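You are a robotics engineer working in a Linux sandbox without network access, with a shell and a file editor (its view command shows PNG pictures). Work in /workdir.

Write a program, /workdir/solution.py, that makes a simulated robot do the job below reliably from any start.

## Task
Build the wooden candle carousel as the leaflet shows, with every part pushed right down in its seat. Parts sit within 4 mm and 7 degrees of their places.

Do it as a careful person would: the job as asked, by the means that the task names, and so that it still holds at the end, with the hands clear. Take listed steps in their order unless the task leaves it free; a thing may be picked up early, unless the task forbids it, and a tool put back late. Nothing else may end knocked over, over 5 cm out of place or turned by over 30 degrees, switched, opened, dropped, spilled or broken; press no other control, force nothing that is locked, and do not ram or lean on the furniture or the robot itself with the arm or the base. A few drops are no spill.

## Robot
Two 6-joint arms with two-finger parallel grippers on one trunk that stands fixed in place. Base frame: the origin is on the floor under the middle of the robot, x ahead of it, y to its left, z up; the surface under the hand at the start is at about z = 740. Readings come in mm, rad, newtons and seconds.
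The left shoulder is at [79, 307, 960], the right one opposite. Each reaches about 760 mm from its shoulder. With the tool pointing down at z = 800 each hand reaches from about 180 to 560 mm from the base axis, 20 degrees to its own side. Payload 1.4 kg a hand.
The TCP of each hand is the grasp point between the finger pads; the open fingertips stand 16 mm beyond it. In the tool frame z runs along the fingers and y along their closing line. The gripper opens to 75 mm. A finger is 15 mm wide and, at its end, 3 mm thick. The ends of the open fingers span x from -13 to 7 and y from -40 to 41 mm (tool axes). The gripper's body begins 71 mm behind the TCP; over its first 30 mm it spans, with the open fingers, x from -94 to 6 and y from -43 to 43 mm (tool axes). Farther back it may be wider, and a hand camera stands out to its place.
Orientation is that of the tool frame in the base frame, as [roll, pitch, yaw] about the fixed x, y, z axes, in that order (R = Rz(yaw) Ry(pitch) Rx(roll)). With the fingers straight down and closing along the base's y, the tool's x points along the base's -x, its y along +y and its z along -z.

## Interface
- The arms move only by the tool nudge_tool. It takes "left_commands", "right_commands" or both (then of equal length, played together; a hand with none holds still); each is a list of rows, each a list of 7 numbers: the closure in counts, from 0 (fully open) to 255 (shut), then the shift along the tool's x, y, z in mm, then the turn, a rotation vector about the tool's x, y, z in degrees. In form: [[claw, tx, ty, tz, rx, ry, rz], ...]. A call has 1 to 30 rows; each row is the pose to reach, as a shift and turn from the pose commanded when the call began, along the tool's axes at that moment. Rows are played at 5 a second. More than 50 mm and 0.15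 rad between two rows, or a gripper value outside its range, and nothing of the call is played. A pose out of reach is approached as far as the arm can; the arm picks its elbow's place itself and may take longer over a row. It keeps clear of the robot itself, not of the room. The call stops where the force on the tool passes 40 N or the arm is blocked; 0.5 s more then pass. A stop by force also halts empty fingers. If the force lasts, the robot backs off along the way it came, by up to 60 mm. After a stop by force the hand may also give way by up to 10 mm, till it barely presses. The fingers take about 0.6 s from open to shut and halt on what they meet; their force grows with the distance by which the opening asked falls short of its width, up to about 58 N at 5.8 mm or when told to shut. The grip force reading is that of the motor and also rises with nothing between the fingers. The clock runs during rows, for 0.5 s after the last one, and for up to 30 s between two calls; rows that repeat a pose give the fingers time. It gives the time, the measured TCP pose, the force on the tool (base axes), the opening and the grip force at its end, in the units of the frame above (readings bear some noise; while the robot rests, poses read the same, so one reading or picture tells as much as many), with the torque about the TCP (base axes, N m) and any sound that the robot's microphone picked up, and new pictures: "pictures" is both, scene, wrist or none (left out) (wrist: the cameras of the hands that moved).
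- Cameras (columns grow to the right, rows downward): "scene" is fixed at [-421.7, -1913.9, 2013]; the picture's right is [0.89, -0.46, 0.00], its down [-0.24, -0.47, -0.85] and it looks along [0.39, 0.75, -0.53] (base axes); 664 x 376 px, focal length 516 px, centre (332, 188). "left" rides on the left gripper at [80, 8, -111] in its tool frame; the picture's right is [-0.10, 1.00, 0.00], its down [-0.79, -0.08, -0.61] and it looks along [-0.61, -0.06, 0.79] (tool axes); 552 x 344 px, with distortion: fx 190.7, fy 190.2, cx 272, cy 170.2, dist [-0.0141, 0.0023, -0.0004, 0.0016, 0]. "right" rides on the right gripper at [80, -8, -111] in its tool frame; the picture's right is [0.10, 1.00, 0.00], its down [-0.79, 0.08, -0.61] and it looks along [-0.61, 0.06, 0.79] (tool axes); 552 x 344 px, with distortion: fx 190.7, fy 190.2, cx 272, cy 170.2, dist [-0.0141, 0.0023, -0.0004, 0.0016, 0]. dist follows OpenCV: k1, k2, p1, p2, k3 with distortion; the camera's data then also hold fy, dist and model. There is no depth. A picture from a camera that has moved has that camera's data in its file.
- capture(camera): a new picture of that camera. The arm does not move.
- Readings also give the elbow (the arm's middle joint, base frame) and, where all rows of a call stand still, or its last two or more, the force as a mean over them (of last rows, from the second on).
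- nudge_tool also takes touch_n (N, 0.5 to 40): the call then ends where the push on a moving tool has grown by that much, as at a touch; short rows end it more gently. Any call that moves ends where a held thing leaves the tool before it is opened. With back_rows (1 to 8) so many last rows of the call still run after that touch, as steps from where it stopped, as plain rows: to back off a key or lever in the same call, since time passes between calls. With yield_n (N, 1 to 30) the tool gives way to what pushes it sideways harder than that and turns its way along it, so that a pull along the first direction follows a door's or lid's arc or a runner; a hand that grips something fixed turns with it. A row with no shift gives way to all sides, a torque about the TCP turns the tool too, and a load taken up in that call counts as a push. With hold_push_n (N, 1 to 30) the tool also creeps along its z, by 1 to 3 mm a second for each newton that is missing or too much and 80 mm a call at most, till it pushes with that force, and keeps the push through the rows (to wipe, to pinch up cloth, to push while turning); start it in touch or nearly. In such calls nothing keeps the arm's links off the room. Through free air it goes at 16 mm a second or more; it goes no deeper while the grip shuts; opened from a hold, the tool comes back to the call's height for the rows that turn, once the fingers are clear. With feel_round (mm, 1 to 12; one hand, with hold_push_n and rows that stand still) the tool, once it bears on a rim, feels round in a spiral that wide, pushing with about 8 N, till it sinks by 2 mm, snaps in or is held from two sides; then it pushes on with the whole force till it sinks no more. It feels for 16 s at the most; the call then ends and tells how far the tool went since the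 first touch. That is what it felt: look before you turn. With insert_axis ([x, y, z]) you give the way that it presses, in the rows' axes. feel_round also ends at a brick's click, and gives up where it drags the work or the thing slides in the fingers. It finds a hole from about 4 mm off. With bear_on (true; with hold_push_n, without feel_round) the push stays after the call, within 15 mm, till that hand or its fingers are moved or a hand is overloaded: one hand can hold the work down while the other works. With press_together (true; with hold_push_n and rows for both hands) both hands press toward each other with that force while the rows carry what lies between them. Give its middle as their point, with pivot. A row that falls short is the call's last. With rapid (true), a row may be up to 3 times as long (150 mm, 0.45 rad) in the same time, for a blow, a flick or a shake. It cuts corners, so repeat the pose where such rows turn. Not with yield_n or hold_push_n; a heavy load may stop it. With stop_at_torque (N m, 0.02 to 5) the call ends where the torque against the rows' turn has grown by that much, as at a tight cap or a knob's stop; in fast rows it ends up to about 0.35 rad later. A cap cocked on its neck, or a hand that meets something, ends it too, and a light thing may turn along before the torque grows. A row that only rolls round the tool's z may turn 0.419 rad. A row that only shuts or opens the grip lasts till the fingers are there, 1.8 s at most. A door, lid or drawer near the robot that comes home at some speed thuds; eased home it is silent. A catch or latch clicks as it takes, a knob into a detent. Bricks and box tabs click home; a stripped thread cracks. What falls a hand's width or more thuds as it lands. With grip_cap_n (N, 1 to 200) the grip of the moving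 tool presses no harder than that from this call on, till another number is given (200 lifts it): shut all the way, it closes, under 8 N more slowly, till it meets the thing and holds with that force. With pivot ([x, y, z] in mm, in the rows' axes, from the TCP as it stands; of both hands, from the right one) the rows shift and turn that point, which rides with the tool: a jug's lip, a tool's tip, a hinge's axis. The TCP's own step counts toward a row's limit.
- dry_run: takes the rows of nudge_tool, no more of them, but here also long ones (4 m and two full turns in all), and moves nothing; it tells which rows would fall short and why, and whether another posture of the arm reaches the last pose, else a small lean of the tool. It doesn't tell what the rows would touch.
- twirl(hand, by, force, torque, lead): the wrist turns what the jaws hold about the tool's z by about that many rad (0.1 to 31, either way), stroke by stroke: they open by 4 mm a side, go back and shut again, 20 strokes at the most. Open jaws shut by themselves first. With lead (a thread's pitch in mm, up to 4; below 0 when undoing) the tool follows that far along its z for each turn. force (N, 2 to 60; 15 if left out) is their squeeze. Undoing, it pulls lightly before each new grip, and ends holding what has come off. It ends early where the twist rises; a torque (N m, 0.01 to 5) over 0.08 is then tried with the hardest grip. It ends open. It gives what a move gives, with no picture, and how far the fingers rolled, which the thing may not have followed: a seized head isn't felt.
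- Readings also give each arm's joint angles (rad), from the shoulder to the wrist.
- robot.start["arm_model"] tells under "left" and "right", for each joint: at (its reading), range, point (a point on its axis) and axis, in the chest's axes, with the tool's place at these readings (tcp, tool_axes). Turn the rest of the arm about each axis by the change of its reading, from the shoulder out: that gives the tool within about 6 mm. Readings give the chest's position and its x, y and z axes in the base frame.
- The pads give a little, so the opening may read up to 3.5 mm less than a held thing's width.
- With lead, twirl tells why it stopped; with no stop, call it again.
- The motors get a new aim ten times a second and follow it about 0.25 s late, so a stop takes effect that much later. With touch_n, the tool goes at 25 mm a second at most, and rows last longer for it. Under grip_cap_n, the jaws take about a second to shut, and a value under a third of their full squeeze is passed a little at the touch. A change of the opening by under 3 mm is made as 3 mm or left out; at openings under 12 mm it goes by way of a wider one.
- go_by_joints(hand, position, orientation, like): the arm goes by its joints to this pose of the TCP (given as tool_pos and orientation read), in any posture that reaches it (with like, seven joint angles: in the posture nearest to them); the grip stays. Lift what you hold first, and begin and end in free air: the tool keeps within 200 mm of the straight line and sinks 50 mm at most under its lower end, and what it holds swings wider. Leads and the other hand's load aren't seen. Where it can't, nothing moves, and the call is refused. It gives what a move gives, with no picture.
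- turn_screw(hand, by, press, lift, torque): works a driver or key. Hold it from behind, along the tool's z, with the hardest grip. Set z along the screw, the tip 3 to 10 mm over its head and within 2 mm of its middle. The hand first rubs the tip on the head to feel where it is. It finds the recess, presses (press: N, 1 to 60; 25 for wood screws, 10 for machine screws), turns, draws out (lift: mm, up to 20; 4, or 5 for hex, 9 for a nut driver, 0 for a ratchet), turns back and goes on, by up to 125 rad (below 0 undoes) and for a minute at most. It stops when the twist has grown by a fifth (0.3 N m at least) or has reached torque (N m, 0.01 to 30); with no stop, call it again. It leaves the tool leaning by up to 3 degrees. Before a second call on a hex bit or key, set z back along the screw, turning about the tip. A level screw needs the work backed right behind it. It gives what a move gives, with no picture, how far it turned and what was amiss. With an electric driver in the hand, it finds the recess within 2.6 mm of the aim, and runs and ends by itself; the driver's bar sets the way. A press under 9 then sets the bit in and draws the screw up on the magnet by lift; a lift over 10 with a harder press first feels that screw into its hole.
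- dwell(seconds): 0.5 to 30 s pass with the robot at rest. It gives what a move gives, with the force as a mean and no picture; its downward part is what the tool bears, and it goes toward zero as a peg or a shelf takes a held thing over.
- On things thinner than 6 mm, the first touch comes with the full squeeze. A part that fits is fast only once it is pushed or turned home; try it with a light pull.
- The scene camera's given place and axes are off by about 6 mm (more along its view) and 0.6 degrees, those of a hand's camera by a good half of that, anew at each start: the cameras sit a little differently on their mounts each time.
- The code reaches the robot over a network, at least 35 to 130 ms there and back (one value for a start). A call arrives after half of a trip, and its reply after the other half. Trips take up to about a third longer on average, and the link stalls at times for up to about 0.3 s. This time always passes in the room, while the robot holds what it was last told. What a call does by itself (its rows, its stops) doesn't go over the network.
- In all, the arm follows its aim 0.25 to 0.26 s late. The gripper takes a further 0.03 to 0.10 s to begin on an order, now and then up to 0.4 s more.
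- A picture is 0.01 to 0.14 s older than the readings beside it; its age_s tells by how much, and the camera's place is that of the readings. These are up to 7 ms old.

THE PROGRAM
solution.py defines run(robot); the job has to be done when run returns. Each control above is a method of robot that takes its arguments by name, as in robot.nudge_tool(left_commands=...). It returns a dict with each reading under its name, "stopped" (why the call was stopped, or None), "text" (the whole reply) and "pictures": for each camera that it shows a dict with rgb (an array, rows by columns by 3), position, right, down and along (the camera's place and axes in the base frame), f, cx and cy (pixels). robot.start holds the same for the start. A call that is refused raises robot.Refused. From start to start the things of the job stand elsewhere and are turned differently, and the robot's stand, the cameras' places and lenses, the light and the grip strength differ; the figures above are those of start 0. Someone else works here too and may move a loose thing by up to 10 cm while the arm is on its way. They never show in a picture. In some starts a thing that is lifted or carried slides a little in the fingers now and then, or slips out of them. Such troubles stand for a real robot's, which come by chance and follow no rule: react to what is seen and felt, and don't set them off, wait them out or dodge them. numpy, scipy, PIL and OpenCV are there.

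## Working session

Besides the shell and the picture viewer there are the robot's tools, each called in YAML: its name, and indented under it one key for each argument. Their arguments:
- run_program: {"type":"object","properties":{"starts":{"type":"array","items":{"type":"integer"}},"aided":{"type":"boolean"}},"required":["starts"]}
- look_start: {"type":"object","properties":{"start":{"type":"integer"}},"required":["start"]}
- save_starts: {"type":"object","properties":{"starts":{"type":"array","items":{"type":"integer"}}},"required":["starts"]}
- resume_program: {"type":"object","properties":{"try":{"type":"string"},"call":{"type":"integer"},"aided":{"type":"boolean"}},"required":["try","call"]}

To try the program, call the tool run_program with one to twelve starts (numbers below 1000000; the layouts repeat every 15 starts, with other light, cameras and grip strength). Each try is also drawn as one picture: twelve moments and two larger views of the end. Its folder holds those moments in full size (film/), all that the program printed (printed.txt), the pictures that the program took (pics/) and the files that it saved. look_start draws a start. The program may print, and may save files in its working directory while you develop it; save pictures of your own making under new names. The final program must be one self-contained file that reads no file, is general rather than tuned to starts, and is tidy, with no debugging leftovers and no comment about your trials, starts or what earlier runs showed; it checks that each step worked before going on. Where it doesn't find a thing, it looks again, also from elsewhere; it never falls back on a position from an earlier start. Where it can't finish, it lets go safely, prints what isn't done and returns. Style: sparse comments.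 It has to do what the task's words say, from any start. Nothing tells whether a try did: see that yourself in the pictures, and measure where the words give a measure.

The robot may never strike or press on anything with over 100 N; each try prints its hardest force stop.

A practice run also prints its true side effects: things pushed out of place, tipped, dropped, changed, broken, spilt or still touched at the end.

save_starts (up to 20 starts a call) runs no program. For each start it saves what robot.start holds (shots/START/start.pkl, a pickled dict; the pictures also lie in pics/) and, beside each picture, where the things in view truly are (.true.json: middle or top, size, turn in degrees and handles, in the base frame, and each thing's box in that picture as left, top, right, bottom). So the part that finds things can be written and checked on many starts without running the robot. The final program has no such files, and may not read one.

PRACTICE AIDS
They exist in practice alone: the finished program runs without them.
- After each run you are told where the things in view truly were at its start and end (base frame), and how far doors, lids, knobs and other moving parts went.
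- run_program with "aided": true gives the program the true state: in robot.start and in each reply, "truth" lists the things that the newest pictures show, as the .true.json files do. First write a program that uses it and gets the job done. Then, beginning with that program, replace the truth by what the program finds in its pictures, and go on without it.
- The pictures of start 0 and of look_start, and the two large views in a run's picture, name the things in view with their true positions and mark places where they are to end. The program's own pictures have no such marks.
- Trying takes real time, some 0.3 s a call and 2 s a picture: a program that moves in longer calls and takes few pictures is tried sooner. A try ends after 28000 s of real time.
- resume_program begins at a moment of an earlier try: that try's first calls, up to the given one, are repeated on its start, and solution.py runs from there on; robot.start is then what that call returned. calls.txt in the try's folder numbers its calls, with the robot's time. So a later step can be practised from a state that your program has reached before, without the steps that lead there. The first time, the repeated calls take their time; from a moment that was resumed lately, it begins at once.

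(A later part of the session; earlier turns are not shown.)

```bash
cd /workdir; cat src/62_find.py src/64_move.py
```

```text
# ---------------------------------------------------------------- finding things

CELL = 2.0
LEVELS = np.array([1, 7, 13, 19, 25, 31, 38, 46, 56])
WORKPLACE = (180, -860), (860, 860)
SEATED = np.array([1.2, 1.2, 0.8, 0.015, 0.015, 0.03])
EASE = {TREE: 1.3}  # dark on dark shows fewer edges


def stances(part, usual):
    """How a part may lie: as it usually does, or as it may after a fall."""
    if part is VANE and usual:
        ways = (ON_BLADE, 0), (ON_BLADE, 8), (ON_SIDE, 0), (ON_SIDE, 10), (UP, 0), (UP, 10), (ON_BLADE * [0, 1, 1], 0)
        return [resting(part, up, above) for up, above in ways]
    if part is VANE:
        ups = [(0.15, 0.99, 0), (0, 0.72, -0.69), (0, 0.27, -0.96), (0.2, -0.3, 0.9), (-0.1, -0.85, 0.5), ON_BLADE, ON_SIDE]
        return [resting(part, up, above) for up in ups for above in (4, 20)]
    lying = [LYING[part]] if part in LYING else []
    if usual:
        return [resting(part, up) for up in [UP] * (part is not SPINDLE) + lying]
    others = {CROSSBAR: [UP, EY], HUB: [UP, (1, 0, -1.6)], TURNTABLE: [UP, (1, 0, -2)]}.get(part, lying)
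    return [resting(part, up, above) for up in others for above in (0, 20)]


@functools.cache
def leeway(part):
    return np.array([4, 4, 4, 0.22, 0.13, 0.07] if part is VANE else [3.5, 3.5, 0.5, 0.004, 0.004, 3.5 / part.radius])


def warps(view, low, size, levels):
    """For each level, the pixels that show the cells of a map, and how well."""
    axes = [a + (4 * np.arange(n // 4) + 1.5) * CELL for a, n in zip(low, size)]
    for level in levels:
        P = np.stack(np.meshgrid(*axes, TABLE + level, indexing="ij"), -1)[:, :, 0]
        yield (cv2.resize(a.astype(np.float32), size[::-1]) for a in (view.project(P), view.sight(P)))


class Relief:
    """The views laid over each other as seen from above, level by level: their colours and edges."""

    def __init__(self, views, low, high):
        self.views, self.low = views, np.array(low, float)
        self.size = tuple(int(n) * 4 for n in np.ceil((high - self.low) / (4 * CELL)))
        self.maps = np.zeros((len(LEVELS), *self.size, 7), np.float16)
        for k, level in enumerate(LEVELS):
            total, weights = np.zeros((*self.size, 7), np.float32), np.full(self.size, 1e-4, np.float32)
            for view in views:
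                (uv, sight), = warps(view, self.low, self.size, [level])
                x, y, w, h = cv2.boundingRect((sight > 0.15).astype(np.uint8))
                if w and h:
                    part = np.s_[y:y + h, x:x + w]
                    weight = cv2.erode(sight[part], np.ones((7, 7))) ** 3
                    rgb, colours = (cv2.remap(image, uv[part], None, cv2.INTER_LINEAR) for image in (view.rgb, view.colours))
                    total[part] += np.dstack([colours / np.float32(255), edges(rgb, 0.06)]) * weight[..., None]
                    weights[part] += weight
            total /= weights[..., None]
            self.maps[k] = np.dstack([cv2.GaussianBlur(total[..., :5], (0, 0), 0.7), cv2.GaussianBlur(total[..., 5:], (0, 0), 0.9)])

    def cells(self, P):
        return np.round((P[..., :2] - self.low) / CELL).astype(int)

    def erase(self, part, T):
        """Takes a known thing out of the maps."""
        for corners in part.hulls:
            P = apply(T, corners)
            rim, inner = cv2.convexHull(self.cells(P)[:, ::-1].astype(np.int32)), np.zeros(self.size, np.uint8)
            cv2.fillConvexPoly(inner, rim, 1)
            edge = cv2.polylines(inner * 0, [rim], True, 1, 3) > 0
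            for level, maps in zip(TABLE + LEVELS, self.maps):
                if level < P[:, 2].max() + 10:
                    maps[edge, 5:] *= 0.25
                if level < P[:, 2].max() - 2 + 12 * (part is VANE):
                    maps[inner > 0] = 0

    def candidates(self, part, rest, centre, reach):
        """The best yaw and score of each likely place of a part that rests like this."""
        eye = apply(inv(rest), UP * 1e4)
        rows = part.outline(eye)
        rows = rows[~part.hides(eye, rows[:, :3]) & (rows[:, 10] < 2) & (apply(rest, rows[:, :3])[:, 2] < TABLE + 66)]
        if not len(rows):
            return np.zeros((0, 4, 4)), np.zeros(0)
        rows = rows[RANDOM.permutation(len(rows))[:96]]
        P, along, out = apply(rest, rows[:, :3]), rows[:, 3:6] @ rest[:3, :3].T, rows[:, 6:9] @ rest[:3, :3].T
        normal = unit(np.cross(along, UP))
        normal *= np.sign((normal * out).sum(1))[:, None]
        level, colour = abs(P[:, 2:] - TABLE - LEVELS).argmin(1), rows[:, 9].astype(int)
        own = self.maps[int(np.median(level)), :, :, np.bincount(colour).argmax()] > 0.35
        spots = np.argwhere(cv2.dilate(own.astype(np.uint8), np.ones((9, 9)))[::2, ::2]) * 2
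        spots = spots[norm(spots * CELL + self.low - centre[:2]) < reach]
        upright = abs(rest[2, 2]) > 0.99
        turns = 1 if not upright else part.turns or 1e3
        yaws = np.linspace(0, 2 * np.pi / turns, int(2 * np.pi / turns * norm(P[:, :2]).max() / 4.5) + 1, endpoint=False)
        flat, strides = self.maps.ravel(), np.array([self.size[1], 1]) * 7
        first, scores = (spots @ strides).astype(np.int32)[:, None], np.zeros((len(yaws), len(spots)))
        for score, R in zip(scores, rotation(np.outer(yaws, UP))):
            n = normal @ R.T
            terms = [(0, 5, n[:, 1] ** 2 - n[:, 0] ** 2), (0, 6, 2 * n[:, 0] * n[:, 1]), (-3, colour, 0.35 + 0 * level),
                     (4, colour, -0.12 + 0 * level)]
            where = np.stack([np.round((P @ R.T + n * d)[:, :2] / CELL).astype(int) @ strides + level * self.maps[0].size + channel
                              for d, channel, _ in terms], 1).astype(np.int32)
            weight = np.stack([w for *_, w in terms], 1).astype(np.float32)
            k = np.arange(len(spots))
            for count in (16, len(P)):
                found = flat.take(first[k] + where[:count].ravel(), mode="clip") @ weight[:count].ravel() / min(count, len(P))
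                score[k], k = found * (count == len(P)), k[np.argsort(-found)[:len(k) // 12 + 60]]
        order = np.argsort(-scores, axis=None)[:1200]
        yaw, spot = np.unravel_index(order, scores.shape)
        return pose(np.c_[spots[spot] * CELL + self.low, 0 * spot]) @ turn(UP, yaws[yaw]) @ rest, scores.ravel()[order]

    def guesses(self, part, rests, centre, reach, count):
        places, scores = (np.concatenate(c) for c in zip(*(self.candidates(part, rest, centre, reach) for rest in rests)))
        axis = places[:, :3, 0] if part.turns else places[:, :3, 2]
        middles, chosen = apply(places, part.middle), []
        for k in np.argsort(-scores):
            if len(chosen) < count and not any(norm(middles[k] - middles[j]) < 5 + part.radius / 6 and axis[k] @ axis[j] > 0.96
                                               and places[k, :3, 2] @ places[j, :3, 2] > 0.9 for j in chosen):
                chosen.append(k)
        return places[chosen]


def best_views(views, part, T, count):
    sight = np.array([view.sight(apply(T, part.corners[::len(part.corners) // 12 + 1])).mean() for view in views])
    return [views[k] for k in np.argsort(-sight)[:count] if sight[k] > 0.25 * sight.max()]


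def twist_spread(part, T, sizes):
    """The covariance of the twist of a part that may shift and turn so much about its middle, along its level axes."""
    axes = turn(UP, np.arctan2(T[1, 0], T[0, 0]))[:3, :3]
    A = carried(-T[:3, :3] @ part.middle) @ np.kron(np.eye(2), axes) * sizes
    return A @ A.T


def examine(part, T, views, others, sizes, wide=True):
    """The place near T that suits the views best, and how well it does."""
    views, spread = best_views(views, part, T, 5), twist_spread(part, T, sizes)
    if not views:
        return T, 0.0
    others = [(shape, at) for shape, at in others if norm(at[:3, 3] - T[:3, 3]) < shape.radius + 200]
    guess = search([(part, T)], views[:4], others, spread, (2.5, 1.5, 1.5, 0.8, 0.8), others) if wide else T
    cameras = np.diag(np.tile(np.r_[[0.3] * 3, [1.2e-3] * 3, 1e-3, 0.1, 0.1] ** 2, len(views)))
    (place,), _, _, seen = align([part], [T], [guess], views, others, block_diag(spread, cameras))
    return place, agreement(seen)[0] * EASE.get(part, 1)


def overlap(a, A, b, B):
    """The share of one part's surface that lies inside the other."""
    if norm(apply(A, a.middle) - apply(B, b.middle)) > a.radius + b.radius:
        return 0.0
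    return (b.gap(apply(inv(B) @ A, coarse(a, 4))) < (3 if a is b else -1.5)).mean()


def seat_at(part, T, holders):
    """Among the bodies, the one that has a seat for the part at T."""
    for store, seats in (STORED.get(part, (None, ())), BUILT.get(part, (None, ()))):
        for k, (shape, at) in enumerate(holders):
            if shape is store and T[2, 2] > 0.99 and any(norm((at @ seat - T)[:3, 3]) < 4 for seat in seats):
                return k


def is_supported(part, T, others):
    P = apply(T, coarse(part, 2.5))
    low = P[:, 2].min() - TABLE
    return -3 < low and (low < 3 or any(shape.gap(apply(inv(at), P)).min() < 3 for shape, at in others))


def is_possible(part, T, others):
    if seat_at(part, T, others) is not None:
        return all(overlap(part, T, *body) < 0.12 for body in others if body[0] is part)
    return all(overlap(part, T, *body) < 0.12 for body in others) and is_supported(part, T, others)


def find(relief, part, count, known, centre, reach):
    """Up to so many parts that aren't yet known: their places, and how well they suit the pictures."""
    found, tried = [], []
    for stage, least in ((STORED, 0.5 if part is VANE else 0.38), ("usual", 0.52), (BUILT, 0.47), ("usual", 0.47),
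                         ("fallen", 0.47), ("wider", 0.36)):
        if len(found) == count:
            break
        others = known + [(part, T) for T, _ in found]
        if stage in (STORED, BUILT):
            store, seats = stage.get(part, (None, ()))
            tried += [examine(part, at @ seat, relief.views, others, SEATED, False) for shape, at in known if shape is store
                      for seat in seats if norm(apply(at @ seat, part.middle)[:2] - centre[:2]) < reach]
        elif stage == "wider":
            likely = [T for T, _ in sorted(tried, key=lambda t: -t[1]) if all(overlap(part, T, *body) < 0.3 for body in others)]
            tried += [examine(part, T, relief.views, others, leeway(part) * [4, 1.5, 1, 1, 1, 1.5]) for T in likely[:4] * 2]
        elif stances(part, stage == "usual"):
            wanted = (count - len(found) + 2) * (5 if part is VANE else 2)
            guesses = relief.guesses(part, stances(part, stage == "usual"), centre, reach, wanted)
            tried += [examine(part, T, relief.views, others, leeway(part)) for T in guesses]
        rated = [(T, score - 0.12 * ramp(norm((T[:3, 3] - centre)[:2]), 300, 500)) for T, score in tried]
        for T, score in sorted(rated, key=lambda t: -t[1]):
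            if len(found) < count and score > least and is_possible(part, T, others):
                found.append((T, score))
                others.append((part, T))
                relief.erase(part, T)
    return found


def find_kit(views, known, wanted):
    """Looks all over the table for the parts that are wanted besides the known ones."""
    relief, found = Relief(views, *WORKPLACE), []
    for body in known:
        relief.erase(*body)
    for part, count in wanted.items():
        bodies = known + [(p, T) for p, T, _ in found]
        beside = BASE if part in (RACK, BOARD) else BOARD if part in (VANE, CROSSBAR) else RACK
        centre = next((T[:3, 3] for p, T in bodies if p is beside), np.array([480, 0, TABLE]))
        for reach in (460, 2000):
            more = find(relief, part, count, bodies, centre, reach) if count else []
            found += [(part, T, score) for T, score in more]
            bodies, count = bodies + [(part, T) for T, _ in more], count - len(more)
    return found


def find_clutter(views, known):
    """Points on all else that stands on the table. The wider a thing, the taller it is taken to be."""
    low, size = np.array([200.0, -900.0]), (360, 900)
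    total = np.full((*size, 3), [0, 0.01, 0.01], np.float32)
    for view in views:
        (uv, sight), = warps(view, low, size, [4])
        open_to_view = cv2.erode(view.clear_of_hand * (1 - view.covered(known)), np.ones((5, 5)))
        seen = cv2.remap(np.dstack([view.colours[..., WHITE:], 255 * open_to_view]), uv, None, cv2.INTER_LINEAR) / 255
        total += seen * (seen[..., 2] * cv2.erode(sight, np.ones((7, 7))))[..., None]
    white, bare = np.moveaxis(total[..., :2] / total[..., 2:], -1, 0)
    taken = (bare < 0.3).astype(np.uint8)
    for part, T in known:
        for corners in part.hulls:
            rim = cv2.convexHull(((apply(T, corners)[:, :2] - low) / CELL)[:, ::-1].round().astype(np.int32))
            cv2.polylines(cv2.fillConvexPoly(taken, rim, 0), [rim], True, 0, 8)
    taken = cv2.morphologyEx(cv2.morphologyEx(taken, cv2.MORPH_OPEN, np.ones((2, 2))), cv2.MORPH_CLOSE, np.ones((5, 5)))
    patches, count = ndimage.label(taken)
    sheets = np.zeros(size, np.uint8)
    for k in np.nonzero(ndimage.sum_labels(white, patches, np.arange(count) + 1) * CELL ** 2 > 8000)[0]:
        cv2.fillConvexPoly(sheets, cv2.convexHull(np.argwhere(patches == k + 1)[:, ::-1].astype(np.int32)), 1)
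    height = np.maximum(np.minimum(2.5 * ndimage.distance_transform_edt(taken, CELL) + 12 * taken, 150),
                        np.minimum(3.2 * ndimage.distance_transform_edt(sheets, (CELL, 4 * CELL)), 270))
    points = []
    for z in range(6, 270, 8):
        shell = (height > z) & (cv2.erode(height, np.ones((3, 3))) <= z + 8)
        points.append(thinned(table_of(np.argwhere(shell) * CELL + low, TABLE + z), 7 + z / 14))
    return np.concatenate(points)


# ---------------------------------------------------------------- moving about

VANTAGES = (55, 45), (20, 65), (80, 15), (0, 45), (45, 0), (15, 15), (0, 0)


class Trouble(Exception):
    """Something isn't as planned, and the step has to be planned anew."""


class Mover:
    """Moves one arm at a time between the things."""

    def __init__(self, arms, world):
        self.arms, self.world = arms, world

    def held(self, arm):
        return next((t for t in self.world.things if t.holder is arm), None)

    def has_lost(self, arm):
        thing = self.held(arm)
        return thing is not None and arm.opening < max(0.5 * thing.width - 1, 1)

    def rooms(self, but=()):
        return [Room(self.world, arm, but) for arm in self.arms]

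    def room(self, arm):
        return Room(self.world, arm, spacing=5, postures=[arm.other.q])

    def go(self, arm, q):
        room, held = self.room(arm), self.held(arm)
        if room.gaps(q[None], arm.opening, held)[0] < -2:
            raise Trouble("something is in the way")
        way = room.way(arm.q, q, arm.opening, held, 24) or room.way(arm.q, q, arm.opening, held, 10)
        if way is None:
            raise Trouble("no free way")
        arm.move(arm.path(way, 32))

    def park(self, arm):
        if not is_parked(arm):
            self.go(arm, parked(arm))

    def travel(self, arm, T):
        q, slack = arm.solve(T, 2)
        if slack < 0.01:
            raise Trouble("out of reach")
        try:
            self.park(arm.other)
        except Trouble:
            self.park(arm)
            self.park(arm.other)
        self.go(arm, q)

    def vantage(self, arm, T, opening):
        """A free pose behind and above T."""
        poses = np.array([[shifted(T @ pose([0, 0, -back * t]), UP * up * t) for t in (1, 0.6, 0.3)] for back, up in VANTAGES])
        Q, slack = arm.solve(poses)
        room, held = Room(self.world, arm, spacing=5), self.held(arm)
        gaps = np.minimum(room.gaps(Q[:, 0], arm.opening, held), 8 + room.gaps(Q.reshape(-1, 6), opening, held).reshape(-1, 3).min(1))
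        return poses[np.argmax(np.minimum(gaps, 15) - 99 * (slack[:, 0] < 0.05)), 0]

    def viewpoint(self, arm, point, bearing, floor):
        """A free pose, no lower than floor, from which the hand's camera sees the point past the fingers."""
        n = 8000
        heading = np.arctan2(*(point - arm.points[0])[1::-1]) + bearing + RANDOM.normal(0, 0.3, n)
        slope, distance = RANDOM.uniform(0.5, 1.4, n), RANDOM.uniform(170, 480, n)
        T = (aimed(heading + RANDOM.normal(0, 0.35, n), RANDOM.uniform(-0.4, 1.1, n))
             @ turn(EX, RANDOM.normal(0, 0.3, n)) @ turn(UP, RANDOM.normal(0, 0.4, n)))
        ray = np.c_[np.cos(heading) * np.cos(slope), np.sin(heading) * np.cos(slope), -np.sin(slope)]
        T[:, :3, 3] = point - ray * distance[:, None] - T[:, :3, :3] @ arm.mount()[:3, 3]
        x, y, z = apply(inv(T @ arm.mount()), point).T
        Q, slack = arm.solve(T)
        good = (abs(x) < 0.7 * z) & (abs(y + 0.38 * z) < 0.14 * z) & (slack > 0.12) & (T[:, 2, 3] > floor) & (T[:, 2, 3] < 1150)
        k = cheapest(np.where(good, distance / 100 + 2 * abs(slope - 1), np.inf), 40, 0.1)
        k = k[Room(self.world, arm, spacing=5).gaps(Q[k], arm.opening, self.held(arm)) > 20] if len(k) else k
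        return T[k[0]] if len(k) else None

    def post_lookout(self, worker, poses, sights, screens):
        """Brings the other hand's camera to where it sees these points from the side, while the worker is in these poses."""
        arm, point, n = worker.other, sights.mean(0), 12000
        heading = np.arctan2(*(point - arm.points[0])[1::-1]) + RANDOM.uniform(-1.3, 1.3, n)
        slope, distance = RANDOM.uniform(0.2, 1, n), RANDOM.uniform(170, 480, n)
        rays = aimed(heading, np.pi / 2 - slope)
        in_picture = turn(EY, RANDOM.normal(0, 0.3, n)) @ turn(EX, RANDOM.uniform(-0.62, -0.2, n))
        T = pose(point - rays[:, :3, 2] * distance[:, None]) @ rays @ turn(UP, RANDOM.normal(np.pi / 2, 0.7, n)) @ in_picture
        x, y, z = np.moveaxis(apply(inv(T), sights), -1, 0)
        across = unit((point - (poses[0] @ worker.mount())[:3, 3]) * [1, 1, 0])
        cost = distance / 70 + 2 * abs(slope - 0.6) + 5 * (np.c_[np.cos(heading), np.sin(heading)] @ across[:2]) ** 2
        cost += 4 * ((abs(x) > 1.1 * z) | (y < -0.8 * z) | (y > -0.1 * z)).mean(1)
        eyes, T = T[:, :3, 3], T @ inv(arm.mount())
        Q, slack = arm.ik(T)
        cost += penalty(slack, 0.1, 0.2) + np.where((T[:, 2, 3] < 1170) & (T[:, 0, 3] > 190), 0, np.inf)
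        room, free = Room(self.world, arm, spacing=5, postures=[worker.q, *worker.solve(poses)[0]]), []
        for k in np.array_split(cheapest(cost, 4000, 0.8), 10):
            if len(free) < 30 and len(k):
                k = k[room.links(Q[k]) > 15]
                Q[k], slack = arm.solve(T[k])
                cost[k] += penalty(room.gaps(Q[k], arm.opening), 15, 28) + penalty(slack, 0.05, 0.1)
                free += list(k[np.isfinite(cost[k])])
        screens = screens + hand_bodies(poses[0], worker.opening)
        free = sorted(sorted(free, key=cost.take)[:50], key=lambda k: cost[k] + 8 * hides(screens, eyes[k], sights, 2).mean())
        #D note("  lookout", np.isfinite(cost).sum(), len(free), *[f"c{cost[k]:.1f} hid {hides(screens, eyes[k], sights, 2).mean():.1f} d{distance[k]:.0f} el{slope[k] / DEG:.0f} az{wrap(heading[k] - np.arctan2(*across[1::-1])) / DEG:.0f}" for k in free[:1]])
        for k in free[:4]:
            with contextlib.suppress(Trouble):
                return self.go(arm, Q[k])

    def get_clear(self, arm):
        """Draws what the hand holds out of any seat, then moves the hand a little, the way that leaves it most room."""
        room, held = self.room(arm), self.held(arm)
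        if held:
            Q, slack = arm.solve(shifted(arm.place, np.outer(np.arange(0, 180, 6), UP)), 2)
            free = (room.load(held.part, arm.hand(Q) @ held.local) > 0.5).argmax()
            if free and slack[:free + 1].min() > 0:
                arm.move(list(Q[1:free + 1]))
        if room.gaps(arm.q[None], arm.opening, held)[0] < (5 if held else 12):
            back = -arm.place[:3, 2]
            ways = [arm.solve(shifted(arm.place, np.outer([4, 10, 20, 35], d))) for d in (UP, unit(UP + back), back)]
            merit = [room.gaps(Q, arm.opening, held).clip(max=12).sum() - 999 * (slack.min() < 0.01) for Q, slack in ways]
            if max(merit) > -500:
                arm.move(list(ways[np.argmax(merit)][0]))
```

```bash
cd /workdir; cat src/66_look.py src/70_handle.py
```

```text
# ---------------------------------------------------------------- keeping things in sight

IN_HAND = np.array([2.5, 0.5, 2.5, 0.05, 0.15, 0.05])
SWAY = {HUB: (3, 3, 1, 0.025, 0.025, 0.08), TURNTABLE: (0.8, 0.8, 0.7, 0.02, 0.02, 0.08), CROSSBAR: (3, 3, 0.5, 0.01, 0.01, 0.02),
        SPINDLE: (0, 0, 0, 0.012, 0.012, 0), PILLAR: (0, 0, 0, 0.015, 0.015, 0), VANE: (0.5, 0.5, 0.5, 0.02, 0.02, 0.04)}
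CLEARLY_SEEN = {VANE: 0.48, CROSSBAR: 0.48, HUB: 0.45}


def sway(thing):
    """How far a thing may shift and turn unnoticed in its holder, and about which of its points."""
    part = thing.part
    if isinstance(thing.holder, Arm):
        return IN_HAND, inv(thing.local)[:3, 3]
    if thing.holder is None:
        return (np.array([4, 4, 2.5, 0.15, 0.15, 0.07]) if part is VANE else leeway(part) * [1, 1, 1, 1, 1, part.turns or thing.lies]), part.middle
    return np.array(SWAY.get(part, (0.5, 0.5, 0.5, 0.02, 0.02, 0))), None


class Watcher(Mover):
    """Keeps the world in step with the pictures."""

    def rate(self, views, things):
        """The share of the things' edges that the views bear out, how many they show, and the fit."""
        _, seen, fit = self.world.fit(things, views)
        return agreement(seen.reshape(1, -1, 2))[0] * EASE.get(things[0].part, 1), seen[..., 0].sum(), fit

    def track(self, views, thing, spread, about, starts):
        """Searches about these places in its holder for one that suits the thing and its riders better."""
        world, arm = self.world, views[-1].chain
        group = [thing] + [t for t in world.things if t.holder is thing and thing.part not in WHEELS][:6]
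        best = self.rate(views, group)[0] + 0.03, thing.local, world.P.copy()
        world.loosen(thing, spread, about)
        for start in starts:
            thing.local = start
            J = np.kron(np.eye(2), arm.place[:3, :3]) @ world.relative(thing, arm)[1]
            doubt = J @ world.P @ J.T + np.diag(PICTURE_AGE[:6] ** 2)
            T = search([t.body for t in group], views, world.bodies(group), doubt)
            leap = offset(T, thing.place)
            thing.local = start @ inv(thing.place) @ T
            merit = self.rate(views, group)[0] - min(0.002 * leap @ np.linalg.solve(doubt, leap), 0.1)
            best = max(best, (merit, thing.local, world.P), key=lambda b: b[0])
        _, thing.local, world.P = best

    def follow_turn(self, views, wheel):
        """Finds how far the turntable or the hub has turned, by its holes and its riders. Tells whether it has."""
        group = [t for t in self.world.things if t.rides_on(wheel)]
        others, best = self.world.bodies(group), (0, 0)
        for middle in 0.26 * np.array([0, 1, -1, 2, -2, 3, -3, 4, -4]):
            T, angles = wheel.place @ turn(UP, middle), middle + np.linspace(-0.12, 0.12, 13)
            placed = [(t.part, T @ inv(wheel.place) @ t.place) for t in group]
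            outlines = [Outline(view, *body, others + placed[:k] + placed[k + 1:], 1.5 if group[k] is wheel else 4, group[k] is wheel)
                        for view in views for k, body in enumerate(placed)]
            count = sum(len(o.P) for o in outlines)
            merit = likeness([o for o in outlines if len(o.P)], T, wheel.place @ turn(UP, angles), 0.7) * count / (count + 10)
            merit -= 0.1 * abs(angles) + 0.06 * ramp(abs(angles), 0.02, 0.1)
            best = max(best, (merit.max() * (not middle or merit.max() > 0.3), angles[merit.argmax()]))
            if best[0] > 0.55:
                break
        #D if abs(best[1]) > 0.05: note("    turned", wheel.part.name, best[1] / DEG, best[0])
        if abs(best[1]) > 0.03:
            wheel.local = wheel.local @ turn(UP, best[1])
            self.world.loosen(wheel, [0.3, 0.3, 0.3, 0.005, 0.005, 0.05])
            return True

    def see(self, views, things):
        """Takes in the views. Gives, for each thing in sight, the share of its edges that they bear out."""
        scores = {}
        for thing in sorted(things, key=lambda t: (len(t.holders), -t.part.radius)):
            spread, about = sway(thing)
            restless = thing.seat is not None and thing.part in (*WHEELS, SPINDLE, CROSSBAR, PILLAR)
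            self.world.loosen(thing, spread * (0.3 if restless else 0.1), about)
            score, shown, fit = self.rate(views, [thing])
            if shown < 25 or any(scores.get(h, 1) < h.least for h in thing.holders):
                continue
            held = isinstance(thing.holder, Arm)
            for wider, limit in ((1, 1 if held else 0.5 + 0.15 * restless), (3, 0.4 * (held or restless) + 0.3 * (thing.holder is None))):
                if score < limit:
                    self.track(views, thing, spread * wider, about, [thing.local])
                    score, shown, fit = self.rate(views, [thing])
            if score > 0.25:
                self.world.update(*fit)
                if restless and thing.part in WHEELS and self.follow_turn(views, thing):
                    score, shown, fit = self.rate(views, [thing])
                    self.world.update(*fit)
            if score > 0.25 or shown > 40:
                scores[thing] = score
        #D self.seen(views, scores)
        return scores

    def check(self, arm, point, focus=None):
        """Looks at all things about the point, and finds again what isn't there."""
        if self.has_lost(arm):
            raise Trouble("the thing has left the hand")
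        things = [t for t in self.world.things if norm((t.middle - point)[:2]) < t.part.radius + 90 or t is focus or t.holder is arm]
        views, posture = [arm.view()], [a.q for a in self.arms]
        scores = self.see(views, things)
        strict = CLEARLY_SEEN.get(focus and focus.part, 0.3) * bool(focus and focus.holder is None) / 0.22
        lost = [t for t in scores if scores[t] < t.least * max(strict * (t is focus), 1)]
        gone = False
        for thing in lost:
            if not isinstance(thing.holder, Arm) and thing in self.world.things:
                gone |= self.look_for(thing, list(views), [t for t in lost if t.holder is None])
                thing.least *= 0.6
        if gone or any(norm(a.q - q) > 0.01 for a, q in zip(self.arms, posture)):
            raise Trouble("a thing had to be looked for")
        return scores

    def view_of(self, point, k, floor):
        """A picture of the point from one of several sides."""
        arms = sorted(self.arms, key=lambda arm: norm(arm.points[0] - point))
        for arm in arms[::-1] if k % 3 == 0 else arms:
            T = self.viewpoint(arm, point, 0.6 * (-1) ** k, floor)
            if T is not None:
                with contextlib.suppress(Trouble):
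                    self.travel(arm, T)
                    return arm.view()
        return self.arms[k % 2].view()

    def study(self, thing):
        """Looks at a loose thing from two sides."""
        thing.studied = True
        views = [self.view_of(thing.middle, k, TABLE + 110) for k in (1, 2)]
        self.track(views, thing, 1.5 * sway(thing)[0], sway(thing)[1], [thing.local] * 2)
        if self.see(views, [thing]).get(thing, 1) < 0.4:
            self.look_for(thing, views)

    def look_for(self, thing, views, unsure=(), reach=130, fallen=False):
        """Finds a thing that isn't where it was thought to be, or else forgets it. Tells whether it had moved."""
        world, part, centre = self.world, thing.part, thing.middle
        group = [t for t in world.things if t.rides_on(thing)]
        floor = max(apply(t.place, t.part.corners)[:, 2].max() for t in group) + 50
        shown = []
        #D note("look for", part.name, centre)
        for k, enough in enumerate((0.58, 0.52, 0.45, 0.38)):
            if k:
                views.append(self.view_of(centre, k, max(floor, TABLE + 110)))
                scores = {} if fallen else self.see(views[-1:], thing.holders + [thing])
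                for holder in thing.holders:
                    if scores.get(holder, 1) < holder.least:
                        return self.look_for(holder, views, unsure)
                shown += [scores[t] for t in scores if t is thing]
                if scores.get(thing, 0) > enough - 0.15 * bool(thing.holder):
                    return False
            if views and (thing.holder is None or k > 1):
                known = world.bodies(group + list(unsure))
                relief = Relief(views, centre[:2] - reach - part.radius, centre[:2] + reach + part.radius)
                for body in known:
                    relief.erase(*body)
                for T, score in find(relief, part, 1, known, centre, reach):
                    #D note("  found", k, round(score, 2), apply(T, part.middle))
                    if score > enough:
                        if len(group) > 1 and T[:3, 0] @ thing.place[:3, 0] < 0:
                            T = T @ turn(UP, np.pi)
                        self.lay(thing, T)
                        self.see(views[-1:], group)
                        return True
        if thing.seat is not None and max(shown, default=1) > 0.17:
            return False
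        #D note("  forgotten")
        world.things = [t for t in world.things if t not in group]
        return True

    def lay(self, thing, T):
        """Takes in that the thing lies here."""
        world, k = self.world, seat_at(thing.part, T, self.world.bodies())
        thing.seat, thing.holder, thing.local = None, None, T
        world.put(thing, T, sway(thing)[0] * [1, 1, 0.6, 0.5, 0.5, 1])
        if k is not None:
            holder, step = world.things[k], STEP_OF[thing.part]
            world.put(thing, inv(holder.place) @ T, SEATED * [1, 1, 1, 1, 1, bool(thing.part.turns)], holder)
            if holder.part is step.holder:
                thing.seat = int(np.argmin([norm((seat - thing.local)[:3, 3]) for seat in step.seats]))
        if len(world.clutter):
            near = cKDTree(apply(T, coarse(thing.part, 4))[:, :2]).query(world.clutter[:, :2], distance_upper_bound=15)[0] < 15
            world.clutter = world.clutter[~near | (world.clutter[:, 2] > TABLE + 45)]

    def take_stock(self, views):
        """Adds the parts of the kit that aren't yet known, and all else on the table as clutter."""
        world = self.world
        for part, T, _ in find_kit(views, world.bodies(), {p: count - len(world.all(p)) for p, count in KIT.items()}):
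            self.lay(world.add(part, T), T)
        world.clutter = find_clutter(views, world.bodies())
        across = [t.middle[1] for t in world.things] + list(world.span)
        world.span = max(min(across), -620), min(max(across), 620)

    def search_table(self):
        """Looks over the whole table once more, from other places."""
        views = []
        for arm in self.arms:
            poses = moved(survey_poses(arm), RANDOM.normal(size=(len(SURVEY), 6)) * [20, 20, 5, 0.05, 0.05, 0.15])
            Q, slack = arm.solve(poses)
            for T in poses[(slack > 0.05) & (Room(self.world, arm, spacing=5).gaps(Q, arm.opening, self.held(arm)) > 15)]:
                with contextlib.suppress(Trouble):
                    self.travel(arm, T)
                    views.append(arm.view())
        for thing in self.world.things[::-1]:
            if thing.holder is None and examine(*thing.body, views, self.world.bodies([thing]), leeway(thing.part))[1] < 0.25:
                self.world.things = [t for t in self.world.things if not t.rides_on(thing)]
        self.take_stock(views)


# ---------------------------------------------------------------- handling

GRIP = {TREE: 30, VANE: 50}
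SHUT_TIPS = np.array([(x, y, 16) for x in (-4, 5.5) for y in (-2, 2)])


def squared(thing, opening):
    """The thing's place in the hand once the pads have turned it to lie flat between them."""
    R, part, centre = thing.local[:3, :3], thing.part, inv(thing.local)[:3, 3]
    if part is VANE and centre[0] > 35 or part is HUB:
        return thing.local
    if part.turns in (1, 2) and part is not BASE:
        face = R[:, 2] if (10.4 < opening < 13.5 if part is VANE else opening < 18) else R[:, 1]
        before, after = face, EY * np.sign(face[1])
    else:
        before, after = R[:, 2], unit(R[:, 2] * [1, 0, 1])
    return turn(unit(np.cross(before, after)), np.arccos(np.clip(before @ after, -1, 1))) @ thing.local


class Handler(Watcher):
    """Takes things, sets them down and turns them."""

    def approach(self, arm, T, point, focus=None, opening=None):
        """Goes near T, and looks whether all is still as it was."""
        opening = arm.opening if opening is None else opening
        self.travel(arm, self.vantage(arm, T, opening))
        if abs(opening - arm.opening) > 1:
            arm.grip(opening)
        self.check(arm, point, focus)

    def grasp(self, plan, thing, force, rise=0):
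        """Closes the fingers on the thing."""
        arm, planned, opening = plan.arm, thing.place, opening_for(plan.width)
        #D note("grasp", thing.part.name, show(plan, thing))
        for near in (False, True):
            if near:
                self.travel(arm, thing.place @ plan.grasp @ BACK)
                self.check(arm, thing.middle, thing)
            else:
                self.approach(arm, planned @ plan.grasp @ BACK, thing.middle, thing, opening)
            T = thing.place @ plan.grasp
            if (norm(offset(thing.place, planned) * [1, 1, 1, 50, 50, 50]) > 15
                    or crowding(Room(self.world, arm, [thing]), T[None], np.array([opening - 1]), rise, 2)[0] == np.inf):
                raise Trouble("the grasp doesn't suit")
        for depth, step in ((-7, 12), (0, 3)):
            arm.move(arm.line(T @ pose([0, 0, depth]), step))
            arm.home_in(ORIGIN, apply(T, [0, 0, depth]), 0, 0.7)
        #D note("  at grasp", offset(inv(thing.place) @ arm.place, plan.grasp) * [1, 1, 1, 57, 57, 57])
        arm.grip(0, force, 6)
        #D note("  width", arm.opening, "of", round(plan.width, 1))
        if arm.opening < 0.5 * plan.width - 1.5 or arm.opening > plan.width + 7:
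            self.let_go(arm, opening)
            self.world.loosen(thing, *sway(thing))
            raise Trouble("the fingers missed")

    def let_go(self, arm, opening):
        arm.relax()
        arm.grip(opening, None, 2)
        arm.move(arm.line(arm.place @ BACK, 10))

    def take(self, plan, thing, rise=RISE):
        """Takes the thing, lifts it and sees how it lies in the hand."""
        arm, world = plan.arm, self.world
        self.grasp(plan, thing, GRIP.get(thing.part, 43), rise)
        world.hand_over(thing, arm)
        thing.seat, thing.width = None, arm.opening
        as_it_lay = shifted(thing.local, -EY * apply(thing.local, plan.grasp[:3, 3])[1])
        thing.local = as_it_lay
        thing.local = squared(thing, arm.opening)
        askew = norm(offset(thing.local, as_it_lay)[3:])
        world.loosen(thing, [1, 0.3, 1, 0.04, 0.04, 0.04] + askew * np.array([3, 0, 3, 0.1, 0.3, 0.1]), plan.grasp[:3, 3])
        if rise:
            arm.move(arm.line(shifted(arm.place, UP * rise), 10))
        views = [arm.view()]
        if askew > 0.1:
            self.track(views, thing, *sway(thing), [thing.local, as_it_lay])
        score = self.see(views, [thing]).get(thing, 1)
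        #D note("  in hand", offset(inv(thing.local), plan.grasp) * [1, 1, 1, 57, 57, 57], arm.opening)
        if score < 0.25 or arm.opening < thing.width - 5:
            raise Trouble("the thing isn't in the hand as it should be")

    def goal_costs(self, arm, thing, goals, step=None, least=0.035):
        """What it costs to bring the thing, as it lies in the hand, to each of the goals."""
        cost = stretch(arm, goals @ inv(thing.local), least)
        k = np.nonzero(np.isfinite(cost))[0]
        cost[k] += arrival(Room(self.world, arm), step, goals[k], inv(thing.local), np.full(len(k), thing.width), 3)
        return cost

    def set_down(self, arm, thing, wish=None):
        """Sets the thing on a free spot of the table, if it can on the one that the plan wishes."""
        let_go, lying, cost = free_spots(Room(self.world, arm), thing, 2500)
        cost += norm((let_go - (wish.goal if wish else thing.place))[:, :2, 3]) / 80
        if wish:
            let_go, lying, cost = np.r_[[wish.goal], let_go], np.r_[[wish.lying], lying], np.r_[-4, cost]
        cost += self.goal_costs(arm, thing, let_go)
        if not np.isfinite(cost).any():
            raise Trouble("no place to set it down")
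        let_go, lying = let_go[cost.argmin()], lying[cost.argmin()]
        #D note("set down", thing.part.name, let_go[:3, 3], round(cost.min(), 1))
        self.approach(arm, shifted(let_go, UP * 25) @ inv(thing.local), let_go[:3, 3])
        self.travel(arm, shifted(let_go, UP * 25) @ inv(thing.local))
        T = let_go @ inv(thing.local)
        T = shifted(T, UP * max(0, 1 - Room.fingertips(T[None], opening_for(thing.width))[0]))
        arm.move(arm.line(shifted(T, UP * 5), 8))
        arm.lower(ORIGIN, T[2, 3] - 0.5, 3)
        self.lay(thing, shifted(lying, (thing.place - let_go)[:3, 3] * [1, 1, 0]))
        self.let_go(arm, opening_for(thing.width))
        self.check(arm, thing.middle, thing)

    def spin(self, wheel, handle, angle):
        """Turns the turntable or the hub, by as much of the angle as one swing allows."""
        grasps, riders = Grasps(handle.part), [t for t in self.world.things if t.rides_on(wheel)]
        for swing in np.clip(angle, -1.3, 1.3) * np.array([1, 0.6, 0.3]):
            best, stages = Plan(), handle.place @ turn(UP, swing * np.array([0.33, 0.67, 1]))
            for room, bare in zip(self.rooms([handle]), self.rooms([handle] + riders)):
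                k, cost = grasps.at(room, handle.place, False, 0)
                cost += np.where((abs(grasps.poses[k, 2, 1]) < 0.01) & (grasps.width[k] < 20), 0, np.inf)
                cost += stretch(room.arm, stages[:, None] @ grasps.poses[k], 0.05).max(0)
                some = cheapest(cost, 100)
                k, cost = k[some], cost[some]
                cost += np.max([crowding(bare, T @ grasps.poses[k], opening_for(grasps.width[k]), 0) for T in stages], 0)
                if len(k) and cost.min() < best.cost:
                    best = Plan(room.arm, grasps, k[cost.argmin()], stages[-1], 0, cost.min())
            if best.arm:
                break
        else:
            raise Trouble("no way to turn it")
        arm, before = best.arm, wheel.local
        self.grasp(best, handle, 15)
        turns = turn(UP, np.linspace(0, swing, int(abs(swing) / 0.08) + 2)[1:])
        axis = pose(apply(handle.place, [0, 0, best.grasp[2, 3]]))
        arm.move(list(arm.solve(axis @ turns @ inv(axis) @ arm.place, 2)[0]))
        wheel.local = before @ turns[-1]
        self.let_go(arm, opening_for(best.width))
        self.world.loosen(wheel, [0, 0, 0, 0, 0, 0.1])
        self.see([arm.view()], self.world.all(BASE) + self.world.all(SPINDLE) + riders)
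        #D note("  spun", round(swing / DEG), offset(wheel.local, before) * [1, 1, 1, 57, 57, 57])

    def strain(self, P):
        """How hard it is for each arm to work at these places."""
        return np.array([(np.maximum(norm(P[..., :2] - arm.points[0, :2]) - 430, 0) / 85) ** 2 for arm in self.arms])

    def draw_near(self, base):
        """Slides the bare base by its bearing to where both arms can work on it well."""
        rooms, start, n = self.rooms([base]), base.place[:3, 3], 4000
        ends = np.c_[RANDOM.uniform(325, 520, n), RANDOM.uniform(-250, 250, n), np.full(n, start[2])]
        bends = start + (ends - start) * RANDOM.uniform(0, 1, (n, 1)) + RANDOM.normal(0, 40, (n, 3)) * [1, 1, 0]
        tracks = np.concatenate([np.linspace(0 * ends + start, bends, 12), np.linspace(bends, ends, 12)])
        gaps = cKDTree(floor_plan(rooms[0])).query(tracks)[0] - BASE.radius
        cost = self.strain(ends).sum(0) + penalty(gaps[-1], 12, 50) + norm(np.diff(tracks, axis=0)).sum(0) / 300
        cost += penalty(gaps.min(0) - min(gaps[0, 0], 12), -2, 0) + np.where(tracks[..., 0].min(0) < 300, np.inf, 0)
        k = cheapest(np.where(cost < self.strain(start).sum() - 0.3, cost, np.inf), 20, 0)
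        plan = carry_plan(rooms, base, shifted(base.place, ends[k] - start), cost[k] * 3) if len(k) else Plan()
        #D note("base", show(plan, base), cost[k[:1]], self.strain(start))
        if not plan.arm:
            return
        arm, k = plan.arm, k[plan.index]
        self.grasp(plan, base, 45)
        self.world.hand_over(base, arm)
        base.width, grip = arm.opening, shifted(arm.place, -start)
        try:
            for corner in (start + UP * 8, bends[k] + UP * 8, ends[k] + UP * 8, ends[k]):
                arm.move(arm.line(shifted(grip, corner), 10))
        finally:
            self.lay(base, pose([*base.place[:2, 3], start[2]]) @ turn(UP, np.arctan2(*base.place[1::-1, 0])))
            self.let_go(arm, opening_for(plan.width))
        self.check(arm, base.middle, base)

    def drag_plan(self, thing):
        """The best way to draw a low thing to a handier place with a fingertip: cost, arm, tool pose, tip and shift."""
        part, place, n = thing.part, thing.place, 3000
        P = apply(place, coarse(part, 2.5))
        gaps = part.distance(apply(inv(place), P[:, None] + [(3.5, 0, -1.2), (-3.5, 0, -1.2), (0, 3.5, -1.2), (0, -3.5, -1.2), (0, 0, 4)]))
        P = P[(gaps[:, :4].max(1) < 0) & (gaps[:, 4] > 3.3) & (P[:, 2] < TABLE + 22)]
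        best = np.inf, None
        if not len(P):
            return best
        P, rooms = P[RANDOM.integers(len(P), size=n)], self.rooms([thing])
        shifts = turn(UP, np.sort(RANDOM.uniform(0, 2 * np.pi, n)))[:, :3, 0] * RANDOM.uniform(30, 140, (n, 1))
        gaps = np.array([least_gap(part, shifted(place, shifts * t), floor_plan(rooms[0])) for t in np.linspace(0, 1, 7)])
        hardship = [self.strain(thing.middle + shifts * t).min(0) + (FAR - gaps[-t]) / 10 for t in (0, 1)]
        cost = hardship[1] + abs(np.cross(P - thing.middle, unit(shifts))[:, 2]) / 15 + norm(shifts) / 100
        cost[(hardship[1] > hardship[0] - 0.5) | (gaps[1:].min(0) < np.minimum(gaps[0] - 1, 5))] = np.inf
        cost[(thing.middle + shifts)[:, 0] < 260] = np.inf
        for room, full in zip(rooms, self.rooms()):
            k = np.repeat(cheapest(cost, 300), 20)
            heading = np.arctan2(*(thing.middle - room.arm.points[0])[1::-1]) + RANDOM.normal(0, 0.4, len(k))
            T = aimed(heading, RANDOM.uniform(0.2, 1.05, len(k))) @ turn(UP, RANDOM.uniform(-2, 2, len(k)))
            tips = SHUT_TIPS[(T[:, 2, :3] @ SHUT_TIPS.T).argmin(1)]
            T = shifted(T @ pose(-tips), P[k])
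            total = cost[k] + stretch(room.arm, T, 0.08) + stretch(room.arm, shifted(T, shifts[k]), 0.08)
            some = cheapest(total, 300)
            k, T, tips, total, shut = k[some], T[some], tips[some], total[some], np.zeros(len(some))
            total += tightness(full, shifted(T, UP * 8), shut, 0)
            total += np.max([crowding(room, shifted(T, shifts[k] * t), shut, 25) for t in (0, 0.33, 0.67, 1)], 0)
            if len(k) and total.min() < best[0]:
                j = total.argmin()
                best = total[j], room.arm, T[j], tips[j], shifts[k[j]]
        return best

    def drag(self, thing, arm, T, tip, shift):
        planned, above = thing.place, pose(UP * 25)
        #D note("drag", thing.part.name, arm.side, thing.middle, shift, "tilt", np.arccos(-T[2, 2]) / DEG)
        self.approach(arm, above @ T, thing.middle, thing, 0)
        self.travel(arm, above @ T)
        self.check(arm, thing.middle, thing)
        if norm(thing.middle - apply(planned, thing.part.middle)) > 12:
            raise Trouble("the thing has moved")
        T = shifted(T, apply(thing.place @ inv(planned) @ T, tip) - apply(T, tip))
        arm.move(arm.line(shifted(T, UP * 5), 8))
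        arm.home_in(tip, apply(T, tip), 4, 0.8)
        poses = shifted(T, np.r_[[UP * 2, ORIGIN], np.linspace(ORIGIN, shift, int(norm(shift) / 8) + 2), [shift]])
        forces = [ORIGIN, ORIGIN, -4 * UP] + [1.6 * unit(shift) - 4 * UP] * (len(poses) - 3)
        arm.follow(arm.solve(poses, 2)[0], (apply(poses, tip), forces))
        self.lay(thing, shifted(thing.place, (apply(arm.place, tip) - apply(T, tip)) * [1, 1, 0]))
        arm.relax()
        arm.move(arm.line(above @ arm.place, 10))
        self.check(arm, thing.middle, thing)
```

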